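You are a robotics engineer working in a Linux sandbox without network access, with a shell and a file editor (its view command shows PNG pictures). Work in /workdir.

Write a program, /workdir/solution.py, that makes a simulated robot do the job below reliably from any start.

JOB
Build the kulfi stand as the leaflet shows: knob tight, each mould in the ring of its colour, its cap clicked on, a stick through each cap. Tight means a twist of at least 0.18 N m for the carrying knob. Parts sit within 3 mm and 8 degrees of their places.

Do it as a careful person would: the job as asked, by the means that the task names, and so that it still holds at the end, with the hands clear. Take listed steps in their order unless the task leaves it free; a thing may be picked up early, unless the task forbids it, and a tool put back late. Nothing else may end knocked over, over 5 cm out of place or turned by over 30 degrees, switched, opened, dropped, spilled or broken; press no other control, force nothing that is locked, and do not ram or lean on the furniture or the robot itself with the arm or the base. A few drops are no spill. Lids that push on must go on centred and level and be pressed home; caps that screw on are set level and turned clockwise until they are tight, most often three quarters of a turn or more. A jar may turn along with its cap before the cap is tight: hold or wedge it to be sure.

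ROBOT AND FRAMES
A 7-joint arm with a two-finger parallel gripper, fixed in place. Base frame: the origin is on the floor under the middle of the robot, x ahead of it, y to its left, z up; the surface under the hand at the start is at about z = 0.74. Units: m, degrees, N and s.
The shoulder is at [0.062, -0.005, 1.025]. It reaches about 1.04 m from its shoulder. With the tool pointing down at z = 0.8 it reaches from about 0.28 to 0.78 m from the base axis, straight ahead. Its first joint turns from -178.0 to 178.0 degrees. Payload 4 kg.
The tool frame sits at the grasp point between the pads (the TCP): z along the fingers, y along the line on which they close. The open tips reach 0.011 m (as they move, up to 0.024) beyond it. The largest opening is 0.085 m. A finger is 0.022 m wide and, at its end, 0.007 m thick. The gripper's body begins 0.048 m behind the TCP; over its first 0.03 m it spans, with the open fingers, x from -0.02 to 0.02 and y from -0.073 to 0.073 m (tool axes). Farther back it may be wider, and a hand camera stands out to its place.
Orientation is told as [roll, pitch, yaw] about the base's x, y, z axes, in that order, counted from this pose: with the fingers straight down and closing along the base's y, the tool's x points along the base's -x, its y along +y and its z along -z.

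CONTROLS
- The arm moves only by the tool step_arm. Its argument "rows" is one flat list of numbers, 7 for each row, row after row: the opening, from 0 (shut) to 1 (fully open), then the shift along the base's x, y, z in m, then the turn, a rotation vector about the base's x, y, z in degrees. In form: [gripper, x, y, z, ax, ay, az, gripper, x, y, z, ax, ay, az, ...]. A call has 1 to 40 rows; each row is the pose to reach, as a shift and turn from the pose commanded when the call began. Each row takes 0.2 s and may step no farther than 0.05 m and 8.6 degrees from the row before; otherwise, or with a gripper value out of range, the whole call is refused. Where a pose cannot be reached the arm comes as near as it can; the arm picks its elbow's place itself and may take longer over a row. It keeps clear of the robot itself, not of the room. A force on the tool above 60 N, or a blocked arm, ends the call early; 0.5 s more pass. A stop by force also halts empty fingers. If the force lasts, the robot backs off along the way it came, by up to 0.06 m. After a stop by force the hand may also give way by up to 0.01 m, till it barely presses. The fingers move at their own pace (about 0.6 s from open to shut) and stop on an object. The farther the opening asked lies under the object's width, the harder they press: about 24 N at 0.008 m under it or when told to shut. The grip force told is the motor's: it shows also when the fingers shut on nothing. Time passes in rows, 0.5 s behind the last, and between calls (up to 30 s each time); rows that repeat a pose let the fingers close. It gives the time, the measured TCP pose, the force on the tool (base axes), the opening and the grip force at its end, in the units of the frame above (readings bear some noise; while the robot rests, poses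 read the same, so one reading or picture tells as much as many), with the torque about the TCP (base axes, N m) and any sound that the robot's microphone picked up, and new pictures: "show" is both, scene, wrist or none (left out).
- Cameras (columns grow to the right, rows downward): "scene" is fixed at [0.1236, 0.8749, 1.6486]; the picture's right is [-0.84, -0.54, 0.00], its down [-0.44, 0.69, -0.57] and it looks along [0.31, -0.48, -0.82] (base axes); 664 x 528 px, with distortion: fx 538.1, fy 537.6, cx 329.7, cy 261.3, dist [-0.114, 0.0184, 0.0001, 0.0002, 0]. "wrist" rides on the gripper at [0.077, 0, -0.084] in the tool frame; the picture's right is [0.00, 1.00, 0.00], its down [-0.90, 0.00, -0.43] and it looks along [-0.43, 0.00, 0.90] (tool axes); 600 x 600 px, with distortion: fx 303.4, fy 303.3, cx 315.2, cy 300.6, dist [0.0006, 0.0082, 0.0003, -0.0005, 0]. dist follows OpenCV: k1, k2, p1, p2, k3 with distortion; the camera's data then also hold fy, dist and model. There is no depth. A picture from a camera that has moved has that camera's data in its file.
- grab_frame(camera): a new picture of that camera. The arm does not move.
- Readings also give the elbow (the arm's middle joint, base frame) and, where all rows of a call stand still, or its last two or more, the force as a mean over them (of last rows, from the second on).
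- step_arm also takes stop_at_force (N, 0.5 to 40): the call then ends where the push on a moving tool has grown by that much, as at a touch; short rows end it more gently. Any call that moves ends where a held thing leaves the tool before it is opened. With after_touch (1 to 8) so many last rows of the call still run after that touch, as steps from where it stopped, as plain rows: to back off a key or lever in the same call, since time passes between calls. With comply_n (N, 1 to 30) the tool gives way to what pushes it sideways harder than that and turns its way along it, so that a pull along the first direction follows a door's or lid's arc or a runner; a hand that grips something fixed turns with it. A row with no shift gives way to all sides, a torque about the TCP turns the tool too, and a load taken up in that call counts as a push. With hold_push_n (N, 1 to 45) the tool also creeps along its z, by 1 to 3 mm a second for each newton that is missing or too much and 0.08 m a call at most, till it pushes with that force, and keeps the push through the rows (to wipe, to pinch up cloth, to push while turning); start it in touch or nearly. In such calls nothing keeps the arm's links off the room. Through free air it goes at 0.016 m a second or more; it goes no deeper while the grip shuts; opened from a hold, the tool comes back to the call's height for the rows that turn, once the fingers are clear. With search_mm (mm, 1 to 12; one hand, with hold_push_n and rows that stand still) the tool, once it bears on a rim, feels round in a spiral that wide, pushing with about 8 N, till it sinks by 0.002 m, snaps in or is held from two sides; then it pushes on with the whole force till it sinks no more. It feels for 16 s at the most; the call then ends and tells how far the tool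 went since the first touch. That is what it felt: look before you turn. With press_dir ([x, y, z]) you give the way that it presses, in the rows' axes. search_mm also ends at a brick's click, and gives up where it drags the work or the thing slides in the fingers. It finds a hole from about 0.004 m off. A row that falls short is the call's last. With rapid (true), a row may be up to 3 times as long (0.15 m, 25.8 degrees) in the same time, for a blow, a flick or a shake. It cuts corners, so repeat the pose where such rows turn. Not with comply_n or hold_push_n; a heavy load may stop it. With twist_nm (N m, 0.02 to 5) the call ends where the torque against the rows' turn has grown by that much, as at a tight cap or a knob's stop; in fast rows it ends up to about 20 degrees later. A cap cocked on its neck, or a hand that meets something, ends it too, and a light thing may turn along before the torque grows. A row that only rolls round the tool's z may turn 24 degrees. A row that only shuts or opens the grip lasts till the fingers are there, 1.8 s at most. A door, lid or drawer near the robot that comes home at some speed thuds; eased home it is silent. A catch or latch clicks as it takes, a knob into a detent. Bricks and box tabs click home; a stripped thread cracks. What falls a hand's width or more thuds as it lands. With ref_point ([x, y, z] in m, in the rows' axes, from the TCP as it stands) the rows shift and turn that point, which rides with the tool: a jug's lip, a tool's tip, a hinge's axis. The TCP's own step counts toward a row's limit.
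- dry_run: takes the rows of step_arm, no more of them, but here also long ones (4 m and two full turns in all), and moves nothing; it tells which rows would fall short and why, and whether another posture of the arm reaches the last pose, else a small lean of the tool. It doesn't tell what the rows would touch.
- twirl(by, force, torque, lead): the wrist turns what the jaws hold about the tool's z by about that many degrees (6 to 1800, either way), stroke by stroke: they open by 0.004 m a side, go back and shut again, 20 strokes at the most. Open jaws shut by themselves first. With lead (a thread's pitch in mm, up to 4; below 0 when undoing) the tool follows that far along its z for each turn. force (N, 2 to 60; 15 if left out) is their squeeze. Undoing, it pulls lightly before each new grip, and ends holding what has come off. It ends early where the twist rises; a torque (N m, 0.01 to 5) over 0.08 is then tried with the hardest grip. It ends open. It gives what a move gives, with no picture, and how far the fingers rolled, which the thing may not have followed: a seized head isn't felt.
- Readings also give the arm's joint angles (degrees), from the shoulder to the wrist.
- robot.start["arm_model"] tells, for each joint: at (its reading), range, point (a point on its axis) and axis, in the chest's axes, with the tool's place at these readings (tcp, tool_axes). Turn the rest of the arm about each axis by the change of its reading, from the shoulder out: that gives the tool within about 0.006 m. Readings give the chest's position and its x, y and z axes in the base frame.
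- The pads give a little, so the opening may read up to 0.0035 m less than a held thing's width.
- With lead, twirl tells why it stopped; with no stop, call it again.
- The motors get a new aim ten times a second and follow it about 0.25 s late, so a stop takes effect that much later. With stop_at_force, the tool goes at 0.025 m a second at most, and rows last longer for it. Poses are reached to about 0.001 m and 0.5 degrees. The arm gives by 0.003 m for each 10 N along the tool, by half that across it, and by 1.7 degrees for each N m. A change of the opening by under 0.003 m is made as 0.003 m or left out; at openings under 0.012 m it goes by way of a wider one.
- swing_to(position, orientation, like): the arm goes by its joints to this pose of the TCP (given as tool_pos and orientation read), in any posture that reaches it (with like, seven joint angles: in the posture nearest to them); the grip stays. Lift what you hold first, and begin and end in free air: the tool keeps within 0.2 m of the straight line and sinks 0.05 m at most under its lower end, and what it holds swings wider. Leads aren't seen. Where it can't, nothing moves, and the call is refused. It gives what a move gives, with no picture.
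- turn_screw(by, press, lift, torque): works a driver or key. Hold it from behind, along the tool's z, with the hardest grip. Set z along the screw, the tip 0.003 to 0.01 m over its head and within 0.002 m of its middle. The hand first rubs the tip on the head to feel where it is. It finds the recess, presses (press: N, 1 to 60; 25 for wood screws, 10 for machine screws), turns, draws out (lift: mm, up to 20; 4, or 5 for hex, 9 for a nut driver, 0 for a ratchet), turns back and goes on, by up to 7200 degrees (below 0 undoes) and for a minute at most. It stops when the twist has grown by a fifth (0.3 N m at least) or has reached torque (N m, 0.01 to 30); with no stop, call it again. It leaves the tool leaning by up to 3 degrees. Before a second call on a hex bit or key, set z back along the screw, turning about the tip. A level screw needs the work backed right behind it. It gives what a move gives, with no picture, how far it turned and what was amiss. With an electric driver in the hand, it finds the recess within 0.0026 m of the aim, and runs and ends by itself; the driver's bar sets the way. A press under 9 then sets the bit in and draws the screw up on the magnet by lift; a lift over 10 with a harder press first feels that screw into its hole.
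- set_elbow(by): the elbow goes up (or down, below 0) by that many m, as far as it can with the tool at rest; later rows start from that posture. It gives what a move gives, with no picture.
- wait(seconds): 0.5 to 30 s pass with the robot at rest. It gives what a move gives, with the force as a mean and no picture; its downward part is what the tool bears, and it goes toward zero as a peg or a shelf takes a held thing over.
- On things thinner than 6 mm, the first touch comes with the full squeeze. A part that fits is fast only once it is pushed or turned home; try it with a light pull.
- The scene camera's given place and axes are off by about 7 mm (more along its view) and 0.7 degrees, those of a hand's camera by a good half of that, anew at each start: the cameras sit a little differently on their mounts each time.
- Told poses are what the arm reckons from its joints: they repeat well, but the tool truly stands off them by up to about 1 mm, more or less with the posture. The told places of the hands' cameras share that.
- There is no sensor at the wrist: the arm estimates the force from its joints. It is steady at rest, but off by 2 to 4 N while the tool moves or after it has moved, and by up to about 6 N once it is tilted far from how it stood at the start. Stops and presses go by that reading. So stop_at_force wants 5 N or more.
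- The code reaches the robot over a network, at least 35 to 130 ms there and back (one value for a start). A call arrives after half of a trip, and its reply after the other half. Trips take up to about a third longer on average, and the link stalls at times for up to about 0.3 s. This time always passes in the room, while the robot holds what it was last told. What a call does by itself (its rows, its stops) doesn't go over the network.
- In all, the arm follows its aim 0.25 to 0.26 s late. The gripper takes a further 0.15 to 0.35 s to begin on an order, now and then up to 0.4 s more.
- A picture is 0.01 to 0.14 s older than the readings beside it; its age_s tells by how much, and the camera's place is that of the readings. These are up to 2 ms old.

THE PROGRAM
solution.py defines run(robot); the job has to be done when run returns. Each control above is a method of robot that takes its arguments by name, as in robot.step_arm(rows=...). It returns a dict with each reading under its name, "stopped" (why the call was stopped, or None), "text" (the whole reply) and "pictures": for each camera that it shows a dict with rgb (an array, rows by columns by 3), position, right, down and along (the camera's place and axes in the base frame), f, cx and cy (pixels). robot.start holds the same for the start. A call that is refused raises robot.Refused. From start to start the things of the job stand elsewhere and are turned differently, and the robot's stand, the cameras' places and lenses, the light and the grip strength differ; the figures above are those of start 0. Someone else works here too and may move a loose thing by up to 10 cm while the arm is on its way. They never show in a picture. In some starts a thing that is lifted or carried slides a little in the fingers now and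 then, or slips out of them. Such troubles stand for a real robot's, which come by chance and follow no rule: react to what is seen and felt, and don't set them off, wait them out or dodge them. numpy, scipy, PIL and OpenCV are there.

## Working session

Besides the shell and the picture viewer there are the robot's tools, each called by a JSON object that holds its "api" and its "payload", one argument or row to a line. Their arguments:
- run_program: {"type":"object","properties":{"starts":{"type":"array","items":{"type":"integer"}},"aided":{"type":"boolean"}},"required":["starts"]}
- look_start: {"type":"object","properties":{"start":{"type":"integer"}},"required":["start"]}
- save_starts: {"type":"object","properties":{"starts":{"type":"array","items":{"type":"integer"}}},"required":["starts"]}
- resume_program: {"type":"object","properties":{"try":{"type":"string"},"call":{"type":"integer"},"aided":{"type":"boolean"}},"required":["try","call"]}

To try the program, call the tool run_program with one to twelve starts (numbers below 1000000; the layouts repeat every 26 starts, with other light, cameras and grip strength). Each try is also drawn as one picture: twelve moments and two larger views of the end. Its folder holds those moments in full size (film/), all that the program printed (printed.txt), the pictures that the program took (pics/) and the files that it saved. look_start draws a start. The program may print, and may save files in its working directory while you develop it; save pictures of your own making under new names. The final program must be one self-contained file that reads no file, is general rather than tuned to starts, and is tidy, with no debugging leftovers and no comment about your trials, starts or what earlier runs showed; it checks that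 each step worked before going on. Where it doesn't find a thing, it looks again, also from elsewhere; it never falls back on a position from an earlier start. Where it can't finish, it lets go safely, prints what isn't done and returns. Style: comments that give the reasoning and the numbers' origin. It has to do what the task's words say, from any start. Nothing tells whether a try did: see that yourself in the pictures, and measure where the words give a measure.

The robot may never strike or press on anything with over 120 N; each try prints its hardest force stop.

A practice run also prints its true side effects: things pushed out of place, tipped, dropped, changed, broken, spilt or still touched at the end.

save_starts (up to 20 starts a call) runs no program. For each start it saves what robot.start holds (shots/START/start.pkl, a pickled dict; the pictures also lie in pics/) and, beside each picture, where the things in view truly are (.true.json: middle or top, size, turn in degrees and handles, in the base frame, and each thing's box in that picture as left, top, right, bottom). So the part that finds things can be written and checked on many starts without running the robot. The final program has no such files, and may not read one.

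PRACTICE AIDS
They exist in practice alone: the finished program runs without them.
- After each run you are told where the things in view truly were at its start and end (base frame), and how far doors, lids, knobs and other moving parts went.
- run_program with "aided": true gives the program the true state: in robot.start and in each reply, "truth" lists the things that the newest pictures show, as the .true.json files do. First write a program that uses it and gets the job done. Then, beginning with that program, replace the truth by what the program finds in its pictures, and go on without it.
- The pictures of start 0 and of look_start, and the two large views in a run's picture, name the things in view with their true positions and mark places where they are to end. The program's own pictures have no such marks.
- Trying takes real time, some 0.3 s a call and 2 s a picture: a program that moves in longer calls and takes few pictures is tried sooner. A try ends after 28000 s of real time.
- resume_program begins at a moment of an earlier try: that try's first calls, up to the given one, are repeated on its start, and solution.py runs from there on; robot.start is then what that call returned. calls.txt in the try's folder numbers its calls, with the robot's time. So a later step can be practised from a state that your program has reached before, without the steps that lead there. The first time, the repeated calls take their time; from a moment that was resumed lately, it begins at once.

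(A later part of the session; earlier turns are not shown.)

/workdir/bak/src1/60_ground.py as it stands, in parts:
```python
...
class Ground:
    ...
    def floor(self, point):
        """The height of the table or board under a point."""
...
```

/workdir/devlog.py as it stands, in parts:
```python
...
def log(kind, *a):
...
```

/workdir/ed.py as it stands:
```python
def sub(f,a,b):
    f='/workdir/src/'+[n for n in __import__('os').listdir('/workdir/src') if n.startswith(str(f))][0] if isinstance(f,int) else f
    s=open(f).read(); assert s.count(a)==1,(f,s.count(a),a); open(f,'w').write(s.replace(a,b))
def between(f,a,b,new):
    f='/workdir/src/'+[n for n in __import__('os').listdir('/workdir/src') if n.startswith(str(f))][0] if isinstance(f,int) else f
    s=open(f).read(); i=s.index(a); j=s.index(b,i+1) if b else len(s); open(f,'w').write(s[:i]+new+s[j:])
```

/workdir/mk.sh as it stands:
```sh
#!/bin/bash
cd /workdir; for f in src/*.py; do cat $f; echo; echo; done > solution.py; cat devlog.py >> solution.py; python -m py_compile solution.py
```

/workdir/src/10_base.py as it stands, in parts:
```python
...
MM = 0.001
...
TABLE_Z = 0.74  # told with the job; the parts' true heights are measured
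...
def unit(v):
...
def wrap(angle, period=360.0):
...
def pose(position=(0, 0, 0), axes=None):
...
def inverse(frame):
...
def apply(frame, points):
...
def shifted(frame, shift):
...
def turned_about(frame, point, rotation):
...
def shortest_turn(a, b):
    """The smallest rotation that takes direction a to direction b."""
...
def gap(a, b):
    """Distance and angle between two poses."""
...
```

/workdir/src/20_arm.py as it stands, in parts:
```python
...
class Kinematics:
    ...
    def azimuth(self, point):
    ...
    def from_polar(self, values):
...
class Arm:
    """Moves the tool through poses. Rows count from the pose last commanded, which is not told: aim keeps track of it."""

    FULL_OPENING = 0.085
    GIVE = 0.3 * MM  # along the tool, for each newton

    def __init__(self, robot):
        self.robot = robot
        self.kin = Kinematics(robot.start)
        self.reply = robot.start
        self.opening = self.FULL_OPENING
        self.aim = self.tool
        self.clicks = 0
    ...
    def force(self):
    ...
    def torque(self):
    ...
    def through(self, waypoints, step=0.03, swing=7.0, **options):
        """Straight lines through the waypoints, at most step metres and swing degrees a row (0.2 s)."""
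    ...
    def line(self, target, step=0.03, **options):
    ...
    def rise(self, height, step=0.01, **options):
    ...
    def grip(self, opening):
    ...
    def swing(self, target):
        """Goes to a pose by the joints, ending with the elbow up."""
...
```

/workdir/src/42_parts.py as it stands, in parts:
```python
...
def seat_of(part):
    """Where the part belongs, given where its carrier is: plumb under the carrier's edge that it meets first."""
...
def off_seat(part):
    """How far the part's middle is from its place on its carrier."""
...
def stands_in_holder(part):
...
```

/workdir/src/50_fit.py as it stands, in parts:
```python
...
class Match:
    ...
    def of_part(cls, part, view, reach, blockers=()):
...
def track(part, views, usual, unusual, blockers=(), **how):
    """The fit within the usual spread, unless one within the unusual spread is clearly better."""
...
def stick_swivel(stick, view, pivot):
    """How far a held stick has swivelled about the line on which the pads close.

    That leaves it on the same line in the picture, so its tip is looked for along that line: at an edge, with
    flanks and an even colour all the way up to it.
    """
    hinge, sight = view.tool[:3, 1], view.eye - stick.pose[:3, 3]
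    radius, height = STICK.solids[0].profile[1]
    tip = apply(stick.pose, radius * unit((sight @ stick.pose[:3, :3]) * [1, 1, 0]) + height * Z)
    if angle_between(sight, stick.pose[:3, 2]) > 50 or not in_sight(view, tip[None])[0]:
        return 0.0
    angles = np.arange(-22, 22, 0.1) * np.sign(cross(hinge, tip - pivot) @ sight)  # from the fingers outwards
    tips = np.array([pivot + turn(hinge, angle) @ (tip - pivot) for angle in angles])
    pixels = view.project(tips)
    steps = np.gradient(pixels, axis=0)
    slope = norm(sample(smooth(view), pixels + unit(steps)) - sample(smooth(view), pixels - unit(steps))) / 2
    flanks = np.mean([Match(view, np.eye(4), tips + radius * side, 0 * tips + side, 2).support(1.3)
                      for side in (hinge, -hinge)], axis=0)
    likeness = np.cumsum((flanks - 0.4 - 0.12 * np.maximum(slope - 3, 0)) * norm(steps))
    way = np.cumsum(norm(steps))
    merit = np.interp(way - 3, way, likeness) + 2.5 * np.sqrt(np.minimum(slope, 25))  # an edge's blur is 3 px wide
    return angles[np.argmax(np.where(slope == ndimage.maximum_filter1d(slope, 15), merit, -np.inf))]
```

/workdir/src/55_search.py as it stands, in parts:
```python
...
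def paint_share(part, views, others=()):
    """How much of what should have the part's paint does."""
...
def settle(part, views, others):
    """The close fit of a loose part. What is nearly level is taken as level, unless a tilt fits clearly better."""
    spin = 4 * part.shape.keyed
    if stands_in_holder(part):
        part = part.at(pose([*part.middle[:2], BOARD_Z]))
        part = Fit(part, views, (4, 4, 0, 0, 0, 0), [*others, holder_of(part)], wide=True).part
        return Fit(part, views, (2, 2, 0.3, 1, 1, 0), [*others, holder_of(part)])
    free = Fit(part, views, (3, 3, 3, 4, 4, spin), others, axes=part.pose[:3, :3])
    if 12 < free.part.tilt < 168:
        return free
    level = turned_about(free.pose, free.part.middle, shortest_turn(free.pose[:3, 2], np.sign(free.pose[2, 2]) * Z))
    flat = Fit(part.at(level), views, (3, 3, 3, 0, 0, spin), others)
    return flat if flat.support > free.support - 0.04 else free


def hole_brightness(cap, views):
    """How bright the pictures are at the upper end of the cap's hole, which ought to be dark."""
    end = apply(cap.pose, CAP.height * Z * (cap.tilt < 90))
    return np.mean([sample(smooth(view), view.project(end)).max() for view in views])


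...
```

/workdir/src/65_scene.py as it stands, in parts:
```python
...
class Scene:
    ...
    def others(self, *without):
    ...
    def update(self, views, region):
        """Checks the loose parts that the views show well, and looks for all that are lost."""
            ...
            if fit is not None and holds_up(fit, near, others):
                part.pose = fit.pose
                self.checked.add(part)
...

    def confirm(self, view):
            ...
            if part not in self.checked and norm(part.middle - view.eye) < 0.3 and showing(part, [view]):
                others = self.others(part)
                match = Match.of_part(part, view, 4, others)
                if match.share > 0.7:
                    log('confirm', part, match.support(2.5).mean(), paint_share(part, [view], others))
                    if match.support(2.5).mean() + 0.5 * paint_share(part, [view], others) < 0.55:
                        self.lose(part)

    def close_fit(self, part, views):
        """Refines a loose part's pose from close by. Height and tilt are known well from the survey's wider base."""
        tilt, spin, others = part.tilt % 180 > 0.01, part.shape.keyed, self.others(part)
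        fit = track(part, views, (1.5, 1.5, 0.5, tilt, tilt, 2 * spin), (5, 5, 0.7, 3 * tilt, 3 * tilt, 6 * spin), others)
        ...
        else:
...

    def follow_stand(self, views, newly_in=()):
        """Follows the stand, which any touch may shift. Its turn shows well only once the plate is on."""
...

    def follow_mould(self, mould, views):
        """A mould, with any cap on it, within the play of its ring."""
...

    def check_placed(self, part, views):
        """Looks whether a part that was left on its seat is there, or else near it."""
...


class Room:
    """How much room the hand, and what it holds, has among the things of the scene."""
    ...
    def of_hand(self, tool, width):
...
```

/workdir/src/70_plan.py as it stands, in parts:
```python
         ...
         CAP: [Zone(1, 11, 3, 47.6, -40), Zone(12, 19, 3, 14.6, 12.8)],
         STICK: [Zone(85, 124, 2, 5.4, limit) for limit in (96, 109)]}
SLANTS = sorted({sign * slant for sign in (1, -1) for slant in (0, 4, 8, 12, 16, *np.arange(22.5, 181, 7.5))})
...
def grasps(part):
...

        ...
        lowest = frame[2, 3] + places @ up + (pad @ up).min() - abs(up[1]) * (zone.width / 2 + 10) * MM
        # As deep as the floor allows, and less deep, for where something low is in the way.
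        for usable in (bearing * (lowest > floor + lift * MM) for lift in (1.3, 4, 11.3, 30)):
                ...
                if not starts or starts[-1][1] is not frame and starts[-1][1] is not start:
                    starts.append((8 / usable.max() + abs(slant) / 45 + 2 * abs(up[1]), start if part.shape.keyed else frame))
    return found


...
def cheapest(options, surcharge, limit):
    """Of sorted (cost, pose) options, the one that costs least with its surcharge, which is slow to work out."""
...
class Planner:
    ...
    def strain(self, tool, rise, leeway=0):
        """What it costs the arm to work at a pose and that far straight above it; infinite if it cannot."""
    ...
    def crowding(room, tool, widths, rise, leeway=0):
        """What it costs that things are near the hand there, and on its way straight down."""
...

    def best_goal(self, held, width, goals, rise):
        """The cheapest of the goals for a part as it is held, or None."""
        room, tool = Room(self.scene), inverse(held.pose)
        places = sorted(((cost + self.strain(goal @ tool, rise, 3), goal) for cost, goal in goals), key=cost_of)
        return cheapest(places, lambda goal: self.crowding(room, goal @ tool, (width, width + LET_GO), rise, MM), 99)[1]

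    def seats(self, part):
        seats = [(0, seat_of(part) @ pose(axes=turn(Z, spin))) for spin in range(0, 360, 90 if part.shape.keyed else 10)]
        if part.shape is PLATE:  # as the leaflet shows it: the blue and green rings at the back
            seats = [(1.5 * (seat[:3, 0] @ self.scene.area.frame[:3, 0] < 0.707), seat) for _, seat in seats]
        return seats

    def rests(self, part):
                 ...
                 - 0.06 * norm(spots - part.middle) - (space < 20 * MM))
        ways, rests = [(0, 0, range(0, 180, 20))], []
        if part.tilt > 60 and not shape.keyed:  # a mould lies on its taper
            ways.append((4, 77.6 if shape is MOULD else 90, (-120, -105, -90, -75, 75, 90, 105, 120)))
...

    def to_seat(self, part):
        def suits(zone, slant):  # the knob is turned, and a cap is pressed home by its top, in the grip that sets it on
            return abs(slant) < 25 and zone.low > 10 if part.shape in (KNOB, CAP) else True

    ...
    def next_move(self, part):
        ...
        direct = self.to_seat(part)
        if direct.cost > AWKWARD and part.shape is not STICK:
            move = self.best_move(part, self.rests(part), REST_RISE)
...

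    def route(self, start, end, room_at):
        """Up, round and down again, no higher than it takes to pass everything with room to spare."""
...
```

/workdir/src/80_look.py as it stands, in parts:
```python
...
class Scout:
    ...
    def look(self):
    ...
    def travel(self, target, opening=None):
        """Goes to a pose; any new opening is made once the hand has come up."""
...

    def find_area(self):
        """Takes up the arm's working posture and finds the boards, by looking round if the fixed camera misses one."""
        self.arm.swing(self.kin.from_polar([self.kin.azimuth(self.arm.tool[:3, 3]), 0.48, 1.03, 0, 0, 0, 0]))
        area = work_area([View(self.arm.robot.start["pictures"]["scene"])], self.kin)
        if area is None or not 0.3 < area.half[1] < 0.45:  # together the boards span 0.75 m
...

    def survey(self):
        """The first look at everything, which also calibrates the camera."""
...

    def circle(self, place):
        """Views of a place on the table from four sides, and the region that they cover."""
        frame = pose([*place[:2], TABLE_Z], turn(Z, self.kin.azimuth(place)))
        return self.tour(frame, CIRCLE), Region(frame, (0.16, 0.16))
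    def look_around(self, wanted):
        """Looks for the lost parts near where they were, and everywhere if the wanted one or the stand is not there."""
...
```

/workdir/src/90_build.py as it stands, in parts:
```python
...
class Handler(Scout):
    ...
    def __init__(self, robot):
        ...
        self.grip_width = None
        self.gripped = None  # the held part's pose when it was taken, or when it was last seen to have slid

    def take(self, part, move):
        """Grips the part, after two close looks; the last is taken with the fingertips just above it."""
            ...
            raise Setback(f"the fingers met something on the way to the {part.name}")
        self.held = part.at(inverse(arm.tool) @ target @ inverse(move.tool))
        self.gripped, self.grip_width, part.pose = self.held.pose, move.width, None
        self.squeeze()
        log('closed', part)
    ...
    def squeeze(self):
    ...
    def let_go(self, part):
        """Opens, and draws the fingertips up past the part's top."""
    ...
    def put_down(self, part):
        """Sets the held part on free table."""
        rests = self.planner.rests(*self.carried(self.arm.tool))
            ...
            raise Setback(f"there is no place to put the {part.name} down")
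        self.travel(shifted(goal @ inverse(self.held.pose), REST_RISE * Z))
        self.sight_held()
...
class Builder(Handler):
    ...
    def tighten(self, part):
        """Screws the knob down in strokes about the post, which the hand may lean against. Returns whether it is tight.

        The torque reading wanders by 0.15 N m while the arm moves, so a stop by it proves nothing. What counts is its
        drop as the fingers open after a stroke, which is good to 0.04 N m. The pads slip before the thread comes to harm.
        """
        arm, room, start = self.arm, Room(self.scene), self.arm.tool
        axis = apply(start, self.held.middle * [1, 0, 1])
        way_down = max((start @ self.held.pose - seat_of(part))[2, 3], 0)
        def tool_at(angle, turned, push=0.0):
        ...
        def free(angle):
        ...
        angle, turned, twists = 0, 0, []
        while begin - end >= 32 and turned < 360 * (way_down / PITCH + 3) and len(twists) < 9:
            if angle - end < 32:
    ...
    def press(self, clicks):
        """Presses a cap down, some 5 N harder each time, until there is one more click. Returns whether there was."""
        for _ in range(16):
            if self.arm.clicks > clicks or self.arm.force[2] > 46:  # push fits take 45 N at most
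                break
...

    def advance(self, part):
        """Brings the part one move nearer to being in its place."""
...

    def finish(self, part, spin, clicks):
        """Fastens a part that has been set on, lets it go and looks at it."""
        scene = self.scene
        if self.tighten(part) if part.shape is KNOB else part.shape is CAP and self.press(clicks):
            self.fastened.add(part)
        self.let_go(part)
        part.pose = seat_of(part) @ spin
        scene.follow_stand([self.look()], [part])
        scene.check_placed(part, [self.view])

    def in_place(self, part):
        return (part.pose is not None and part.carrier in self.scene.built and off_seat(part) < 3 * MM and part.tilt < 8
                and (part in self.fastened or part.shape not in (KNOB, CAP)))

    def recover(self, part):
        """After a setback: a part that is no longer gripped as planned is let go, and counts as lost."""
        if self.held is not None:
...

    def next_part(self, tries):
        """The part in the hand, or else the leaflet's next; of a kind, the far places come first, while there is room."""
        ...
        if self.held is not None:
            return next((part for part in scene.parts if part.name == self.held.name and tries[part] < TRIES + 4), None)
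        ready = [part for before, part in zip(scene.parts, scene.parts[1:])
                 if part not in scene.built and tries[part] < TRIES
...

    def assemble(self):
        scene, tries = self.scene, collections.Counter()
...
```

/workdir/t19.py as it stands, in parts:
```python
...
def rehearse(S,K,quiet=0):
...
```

```bash
cd /workdir && python - <<'E'
from ed import *
sub(20,"GIVE = 0.3 * MM  # along the tool, for each newton","GIVE = 0.68 * MM  # for each newton; measured as the tool's lag behind its aim when it presses down")
# level lying parts
between(55,"    if 12 < free.part.tilt < 168:","def hole_brightness",'''    lying = abs(free.part.tilt - 90) < 3.5  # a stick with one end on a board slopes by more
    if 12 < free.part.tilt < 168 and not lying:
        return free
    axis = free.pose[:3, 2]
    level = turned_about(free.pose, free.part.middle, shortest_turn(axis, unit(axis * (1 - Z if lying else Z))))
    flat = Fit(part.at(level), views, (3, 3, 3, 0, 0, 4 if lying else spin), others)
    return flat if flat.support > free.support - 0.04 else free


''')
between(65,"        tilt, spin, others = part.tilt % 180","            part.pose = fit.pose",'''        others = self.others(part)
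        tilt, spin = abs(wrap(part.tilt, 90)) > 0.01, part.shape.keyed or 45 < part.tilt < 135
        fit = track(part, views, (1.5, 1.5, 0.5, tilt, tilt, 2 * spin), (5, 5, 0.7, 3 * tilt, 3 * tilt, 6 * spin), others)
        log('close', fit, round(paint_share(fit.part, views, others), 2))
        least = 0.3 if part.shape is STICK else 0.42  # bamboo hardly stands out against a board
        if fit.support > least and paint_share(fit.part, views, others) > 0.2:
''')
between(65,"    def follow_mould","    def check_placed",'''    def follow_mould(self, mould, views, newly_in=()):
        """A mould, with any cap on it. It has 1 mm of play in its ring, and can tilt about it."""
        riders = [part for part in (*self.built, *newly_in) if part.carrier is mould]
        fit = track(mould, views, (0.7, 0.7, 0.2, 0.7, 0.7, 0), (1.2, 1.2, 0.5, 3, 3, 0), self.others(mould, *riders),
                    pivot=apply(mould.pose, mould.gates[0] * Z), riders=riders)
        log('carrier', fit)
        if fit.seen > 0.2 and fit.support > 0.35 and off_seat(fit.part) < 3.5 * MM:
            for part in (mould, *riders):
                part.pose = fit.motion @ part.pose

''')
# planner
sub(70,"STICK: [Zone(85, 124, 2, 5.4, limit) for limit in (96, 109)]}","STICK: [Zone(85, 124, 2, 5.4, 96), Zone(85, 124, 2, 5.4, 109), Zone(50, 75, 2, 5.4, 0)]}")
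sub(70,'''                    starts.append((8 / usable.max() + abs(slant) / 45 + 2 * abs(up[1]), start if part.shape.keyed else frame))''',
'''                    starts.append((cost + 8 / usable.max(), start if part.shape.keyed else frame))''')
sub(70,'''        # As deep as the floor''','''        hidden = part.shape is STICK and slant < -25  # its tip would lie behind the fingers
        cost = abs(slant) / 45 + 2 * abs(up[1]) + 2 * hidden
        # As deep as the floor''')
between(70,"    def best_goal","    def seats",'''    def best_goal(self, held, width, goals, rise):
        """The cheapest of the goals for a part as it is held, or None. The leeway is for a grip a little off its plan."""
        room, tool = Room(self.scene), inverse(held.pose)

        def placing(goal):
            return self.crowding(room, shifted(goal @ tool, 2 * MM * Z), (width, width + LET_GO), rise, 1 * MM)

        places = sorted(((cost + self.strain(goal @ tool, rise, 3), goal) for cost, goal in goals), key=cost_of)
        return cheapest(places, placing, 99)[1]

''')
sub(70,'''        ways, rests = [(0, 0, range(0, 180, 20))], []
        if part.tilt > 60 and not shape.keyed:  # a mould lies on its taper''','''        ways, rests = [] if shape is STICK else [(0, 0, range(0, 180, 20))], []
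        if shape is STICK or part.tilt > 60 and not shape.keyed:  # a mould lies on its taper''')
sub(70,"if direct.cost > AWKWARD and part.shape is not STICK:","if direct.cost > AWKWARD and not stands_in_holder(part):")
sub(70,'''            return abs(slant) < 25 and zone.low > 10 if part.shape in (KNOB, CAP) else True''','''            if part.shape in (KNOB, CAP):
                return abs(slant) < 25 and zone.low > 10
            return part.shape is not STICK or zone.limit > 0''')
# handling
sub(90,'''        self.gripped = None  # the held part's pose when it was taken, or when it was last seen to have slid
''','''        self.gripped = None  # the held part's pose when it was taken, or when it was last seen to have slid
        self.taken_at = None  # the tool's pose then
''')
sub(90,'''        self.held = part.at(inverse(arm.tool) @ target @ inverse(move.tool))
        self.gripped, self.grip_width, part.pose = self.held.pose, move.width, None
''','''        if part.shape is STICK and part.tilt > 80:
            # The tips have to get below its middle, 2.7 mm up. The camera is not good enough for that: feel for the floor.
            arm.line(shifted(target, -5 * MM * Z), 1 * MM, stop_at_force=TOUCH)
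            arm.line(shifted(arm.tool, 0.4 * MM * Z))
        self.held = part.at(inverse(arm.tool) @ target @ inverse(move.tool))
        self.gripped, self.grip_width, self.taken_at, part.pose = self.held.pose, move.width, arm.tool, None
''')
between(90,'''        """Sets the held part on free table."""''','''        self.travel(shifted(goal @ inverse(self.held.pose), REST_RISE''','''        """Sets the held part on free table or, failing that, where it came from."""
        rests = self.planner.rests(self.held.at(self.taken_at @ self.held.pose))
        goal = self.planner.best_goal(self.held, self.grip_width, rests, REST_RISE)
        if goal is None:
            goal = self.taken_at @ self.held.pose
''')
between(90,"        The torque reading wanders","        arm, room, start = self.arm, Room",'''        The torque reading wanders by 0.15 N m while the arm moves, so a stop by it proves nothing. What counts is its
        drop as the fingers open after a stroke: under 0.1 N m for a loose knob, and scattered by 0.1 N m for a firm one.
        The pads slip, or the stand turns along, before the thread comes to harm.
        """
''')
between(90,"        while begin - end >= 32 and","    def advance",'''        while begin - end >= 32 and turned < 360 * (way_down / PITCH + 3) and len(twists) < 10:
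            if angle - end < (8 if twists else 32):
                arm.grip(self.grip_width + LET_GO)
                arm.through([tool_at(back, turned) for back in range(angle, begin + 1, 8)], swing=8.2)
                angle = begin
            self.squeeze()
            if not twists:  # while it is loose, as far as the wrist goes
                stroke = range(angle, end, -8)
                arm.through([tool_at(on, turned + angle - on, 2) for on in stroke], swing=8.2, twist_nm=0.2)
                reached = min(stroke, key=lambda on: gap(tool_at(on, 0), arm.tool)[1])
                angle, turned = reached, turned + angle - reached
            # A slow last bit; the push holds the stand against turning along.
            arm.through([tool_at(on, turned, 4) for on in (angle, angle - 8, angle - 8)], swing=3)
            angle, turned, wound = angle - 8, turned + 8, arm.torque[2]
            arm.grip(self.grip_width + LET_GO)
            twists.append(wound - arm.torque[2])
            log('text', 'stroke', turned, angle, round(twists[-1], 2))
            arm.line(tool_at(angle, turned))
            if np.mean(twists) < 0.1:
                twists.clear()
            if len(twists) >= 4 and np.mean(twists[-4:]) > TIGHT + 0.05:
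                return True
        return len(twists) >= 8 and np.mean(twists[2:]) > TIGHT

    def press(self, clicks):
        """Presses a cap down, 4 N harder each time, until there is one more click. Returns whether there was."""
        arm, start = self.arm, self.arm.tool
        for _ in range(14):
            if arm.clicks > clicks or arm.force[2] > 47:  # push fits take 45 N at most
                break
            drift = (arm.tool - start)[:3, 3] * [1, 1, 0]  # the loaded arm yields outwards, which would tip the mould
            if not arm.line(shifted(arm.aim, -4 * arm.GIVE * Z - drift), 1.5 * MM):
                break
        log('text', 'pressed', (self.arm.tool - self.arm.aim)[:3, 3] / MM)
        return arm.clicks > clicks

''')
between(90,"    def finish","    def in_place",'''    def finish(self, part, spin, clicks):
        """Fastens a part that has been set on, lets it go and looks at it."""
        scene = self.scene
        if part.shape is KNOB and self.tighten(part) or part.shape is CAP and self.press(clicks):
            self.fastened.add(part)
        self.let_go(part)
        part.pose = seat_of(part) @ spin
        views = [self.look()]
        scene.follow_stand(views, [part])
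        if part.shape is CAP and part in self.fastened:  # the press has also squared the mould in its ring
            part.carrier.pose = seat_of(part.carrier)
            part.pose = seat_of(part)
            scene.follow_mould(part.carrier, views, [part])
        scene.check_placed(part, views)

''')
between(90,"    def assemble",None,'''    def assemble(self, most):
        scene, tries = self.scene, collections.Counter()
        while part := self.next_part(tries, most):
            tries[part] += 1
            try:
                self.look_around(part)
                if part in scene.lost:
                    tries[part] += 3
                elif not self.in_place(part):
                    self.advance(part)
                if self.in_place(part):
                    scene.built.append(part)
                    scene.checked.clear()
            except Setback as setback:
                log('SETBACK', str(setback))
                self.recover(part)

    def inspect(self):
        """Looks at the work from all sides, since the hand may have caught a stick on its way to the next."""
        scene = self.scene
        views = self.circle(scene.stand.middle, 0.07)[0]
        scene.follow_stand(views)
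        for stick in [part for part in scene.built if part.shape is STICK]:
            scene.built.remove(stick)
            scene.follow_mould(stick.carrier.carrier, views)
            scene.check_placed(stick, views)

    def build(self):
        self.find_area()
        self.survey()
        log('surveyed')
        self.assemble(TRIES)
        log('final look')
        self.inspect()
        self.assemble(TRIES // 2)

    def stand_back(self):
        """Sets down anything that is still held, and takes the hand away from the work."""
        if self.held is not None:
            part = self.part_in_hand()
            try:
                self.put_down(part)
            except Setback:
                self.recover(part)
            if self.held is not None:
                self.arm.rise(TABLE_Z - self.arm.aim[2, 3], 3 * MM, stop_at_force=TOUCH)
                self.let_go(part)
        self.travel(self.rest_pose())


def run(robot):
    builder = Builder(robot)
    for step in (builder.build, builder.stand_back):
        try:
            step()
        except Setback as setback:
            print(f"Stopped: {setback}.")
    undone = [part.name for part in builder.scene.parts if part not in builder.scene.built]
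    print(f"Not done: {', '.join(undone)}." if undone else "The kulfi stand is built.")
''')
between(90,"    def next_part","        ready = [",'''    def part_in_hand(self):
        return next(part for part in self.scene.parts if part.name == self.held.name)

    def next_part(self, tries, most):
        """The part in the hand, or else the leaflet's next; of a kind, the far places come first, while there is room."""
        scene = self.scene
        if self.held is not None:
            return self.part_in_hand() if tries[self.part_in_hand()] < most + 4 else None
''')
sub(90,"tries[part] < TRIES\n","tries[part] < most\n")
sub(80,'''        self.arm.swing(self.kin.from_polar([self.kin.azimuth(self.arm.tool[:3, 3]), 0.48, 1.03, 0, 0, 0, 0]))
''','''        self.arm.swing(self.rest_pose())
''')
sub(80,'''    def find_area(self):''','''    def rest_pose(self):
        """Fingers down, in front of the boards and well above the finished stand."""
        return self.kin.from_polar([self.kin.azimuth(self.arm.tool[:3, 3]), 0.48, TABLE_Z + 0.29, 0, 0, 0, 0])

    def find_area(self):''')
sub(80,'''    def circle(self, place):
        """Views of a place on the table from four sides, and the region that they cover."""
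        frame = pose([*place[:2], TABLE_Z],''','''    def circle(self, place, height=0.0):
        """Views of a place on the table, or that high above it, from four sides; and the region that they cover."""
        frame = pose([*place[:2], TABLE_Z + height],''')
E
./mk.sh; cat t19.py | head -70
```

```text
from dev import *
def scene_of(r):
    out,x,poses,g=pickle.load(open(f'v/det_{r}.pkl','rb')); S=Scene()
    for q,p in zip(S.parts,poses): q.pose=p
    G=Ground.__new__(Ground); G.__dict__.update(g); G.region=Region(g['region']['frame'],g['region']['half']); S.ground=G; S.area=G.region
    S.holders=[holder_of(p) for p in S.parts if p.shape is STICK and p.pose is not None]
    return S
def rehearse(S,K,quiet=0):
    P=Planner(S,K)
    for grp in (S.parts[1:2],S.parts[2:3],S.parts[3:4],S.parts[4:5],S.parts[5:9],S.parts[9:13],S.parts[13:]):
      for p in sorted(grp,key=lambda p:-K.radius(seat_of(p)[:3,3])):
        for k in range(4):
            if p.pose is None: print('  ',p.name,'MISSING'); p.pose=seat_of(p); break
            t0=time.time(); m,final=P.next_move(p)
            if m.cost==np.inf: print('  ',p.name,'NONE',p.tilt,time.time()-t0); p.pose=seat_of(p); break
            T0,T1=m.start@m.tool,m.goal@m.tool; R=Room(S,[p]); t1=time.time()
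            try: way='%.2f'%max(T[2,3] for T in P.route(shifted(T0,.035*Z),shifted(T1,(p.gates[0]+HOVER if final else .02)*Z),lambda T,l=0:min(R.of_hand(T,m.width),R.of_part(p.shape,T@inverse(m.tool)))))
            except Setback: way='NOWAY'
            if m.cost>quiet or not final or way=='NOWAY': print('  %-13s tilt %3.0f r %.2f cost %.1f slant %4.0f w %.0f/%.0f tcp %s lean %2.0f/%2.0f j7 %4.0f/%4.0f room %.0f/%.0f %s %.1fs'%(p.name[-13:],p.tilt,K.radius(p.middle),m.cost,angle_between(m.tool[:3,2],-Z)*np.sign(m.tool[2,0]),m.width/MM,m.opening/MM,np.round([norm(m.tool[:2,3])/MM,m.tool[2,3]/MM]),angle_between(T0[:3,2],-Z),angle_between(T1[:3,2],-Z),K.joints(T0)[6],K.joints(T1)[6],Room(S,[p],p).of_hand(T0,m.opening)/MM,R.of_hand(T1,m.width+LET_GO)/MM,'' if final else 'REST',t1-t0),way,'%.1fs'%(time.time()-t1),flush=True)
            p.pose=m.goal
            if final: break
if __name__=='__main__':
  for a in sys.argv[1:]:
    r='008_start'+a; S=scene_of(r); K=Kinematics(pickle.load(open(f'shots/{a}/start.pkl','rb'))); print(r,'stand r %.2f'%K.radius(S.stand.middle)); rehearse(S,K,3)
```

```bash
cd /workdir && export OMP_NUM_THREADS=1 OPENBLAS_NUM_THREADS=1 && python - <<'E'
from ed import *
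sub(90,'''until there is one more click. Returns whether there was."""''','''until there is one more click. Returns whether it is home.

        A push fit takes 45 N at most, so one that bears more in silence had clicked before, or is seen to sit askew.
        """''')
sub(90,"arm.force[2] > 47:  # push fits take 45 N at most","arm.force[2] > 48:")
sub(90,"for _ in range(14):\n            if arm.clicks","for _ in range(16):\n            if arm.clicks")
sub(90,"        return arm.clicks > clicks\n","        return arm.clicks > clicks or arm.force[2] > 48\n")
sub(90,"        log('surveyed')\n","        self.look_around(self.scene.stand)\n        log('surveyed')\n")
sub(50,"stick.pose[:3, 2]) > 50 or","stick.pose[:3, 2]) > 58 or")
sub('t19.py',"max(T[2,3] for T in P.route(shifted(T0,.035*Z),shifted(T1,(p.gates[0]+HOVER if final else .02)*Z),lambda T,l=0:min(R.of_hand(T,m.width),R.of_part(p.shape,T@inverse(m.tool)))))","max(T[2,3] for T in P.route(shifted(T0,.04*Z),shifted(T1,(p.gates[0]+HOVER+.02 if final else .03)*Z),lambda T,l=0:min(R.of_hand(T,m.width),R.of_part(p.shape,T@inverse(m.tool))))[1])")
sub('t19.py',"rehearse(S,K,3)","rehearse(S,K,4.6)")
E
./mk.sh; (python t19.py 0 5 11 > /tmp/a.txt &  python t19.py 16 20 25 > /tmp/b.txt; wait); cat /tmp/a.txt /tmp/b.txt | cut -c1-150
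```

```text
008_start0 stand r 0.65
008_start5 stand r 0.64
  knob          tilt 180 r 0.73 cost 8.5 slant -120 w 33/47 tcp [13. 11.] lean 60/30 j7  127/  37 room 20/20 REST 0.9s 0.80 0.1s
  knob          tilt  90 r 0.52 cost 2.9 slant   38 w 33/47 tcp [17. 34.] lean 52/38 j7  -23/ 136 room 20/20 REST 2.3s 0.81 0.1s
  yellow cap    tilt  22 r 0.77 cost 2.8 slant   30 w 48/62 tcp [ 8. 23.] lean 15/30 j7  -27/-127 room 20/20 REST 3.2s 0.81 0.0s
008_start11 stand r 0.71
008_start16 stand r 0.64
  knob          tilt 180 r 0.46 cost 9.0 slant -120 w 33/47 tcp [13. 11.] lean 60/30 j7 -151/  37 room 20/20 REST 1.4s 0.94 0.2s
  knob          tilt  90 r 0.52 cost 2.9 slant   38 w 33/47 tcp [17. 34.] lean 52/38 j7  -23/ 136 room 20/20 REST 2.9s 0.81 0.1s
  yellow mould  tilt  78 r 0.73 cost 7.5 slant   75 w 41/55 tcp [17. 70.] lean 15/ 3 j7   48/  68 room 7/20 REST 2.5s 0.96 0.2s
008_start20 stand r 0.64
008_start25 stand r 0.64
  knob          tilt 180 r 0.39 cost 9.0 slant  135 w 33/47 tcp [11.  8.] lean 45/45 j7  -11/ 142 room 20/20 REST 0.8s 0.80 0.1s
  knob          tilt  90 r 0.52 cost 2.9 slant  -38 w 33/47 tcp [ 8. 34.] lean 52/38 j7 -145/ -29 room 20/20 REST 1.9s 0.80 0.0s
  green mould   tilt  78 r 0.71 cost 5.4 slant  -60 w 41/55 tcp [18. 74.] lean 23/60 j7  135/ -57 room 5/6  1.7s 0.95 0.3s
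  yellow cap    tilt  12 r 0.81 cost 2.5 slant   30 w 48/62 tcp [ 5. 24.] lean 19/30 j7   -1/ 126 room 20/20 REST 2.6s 0.81 0.0s
```

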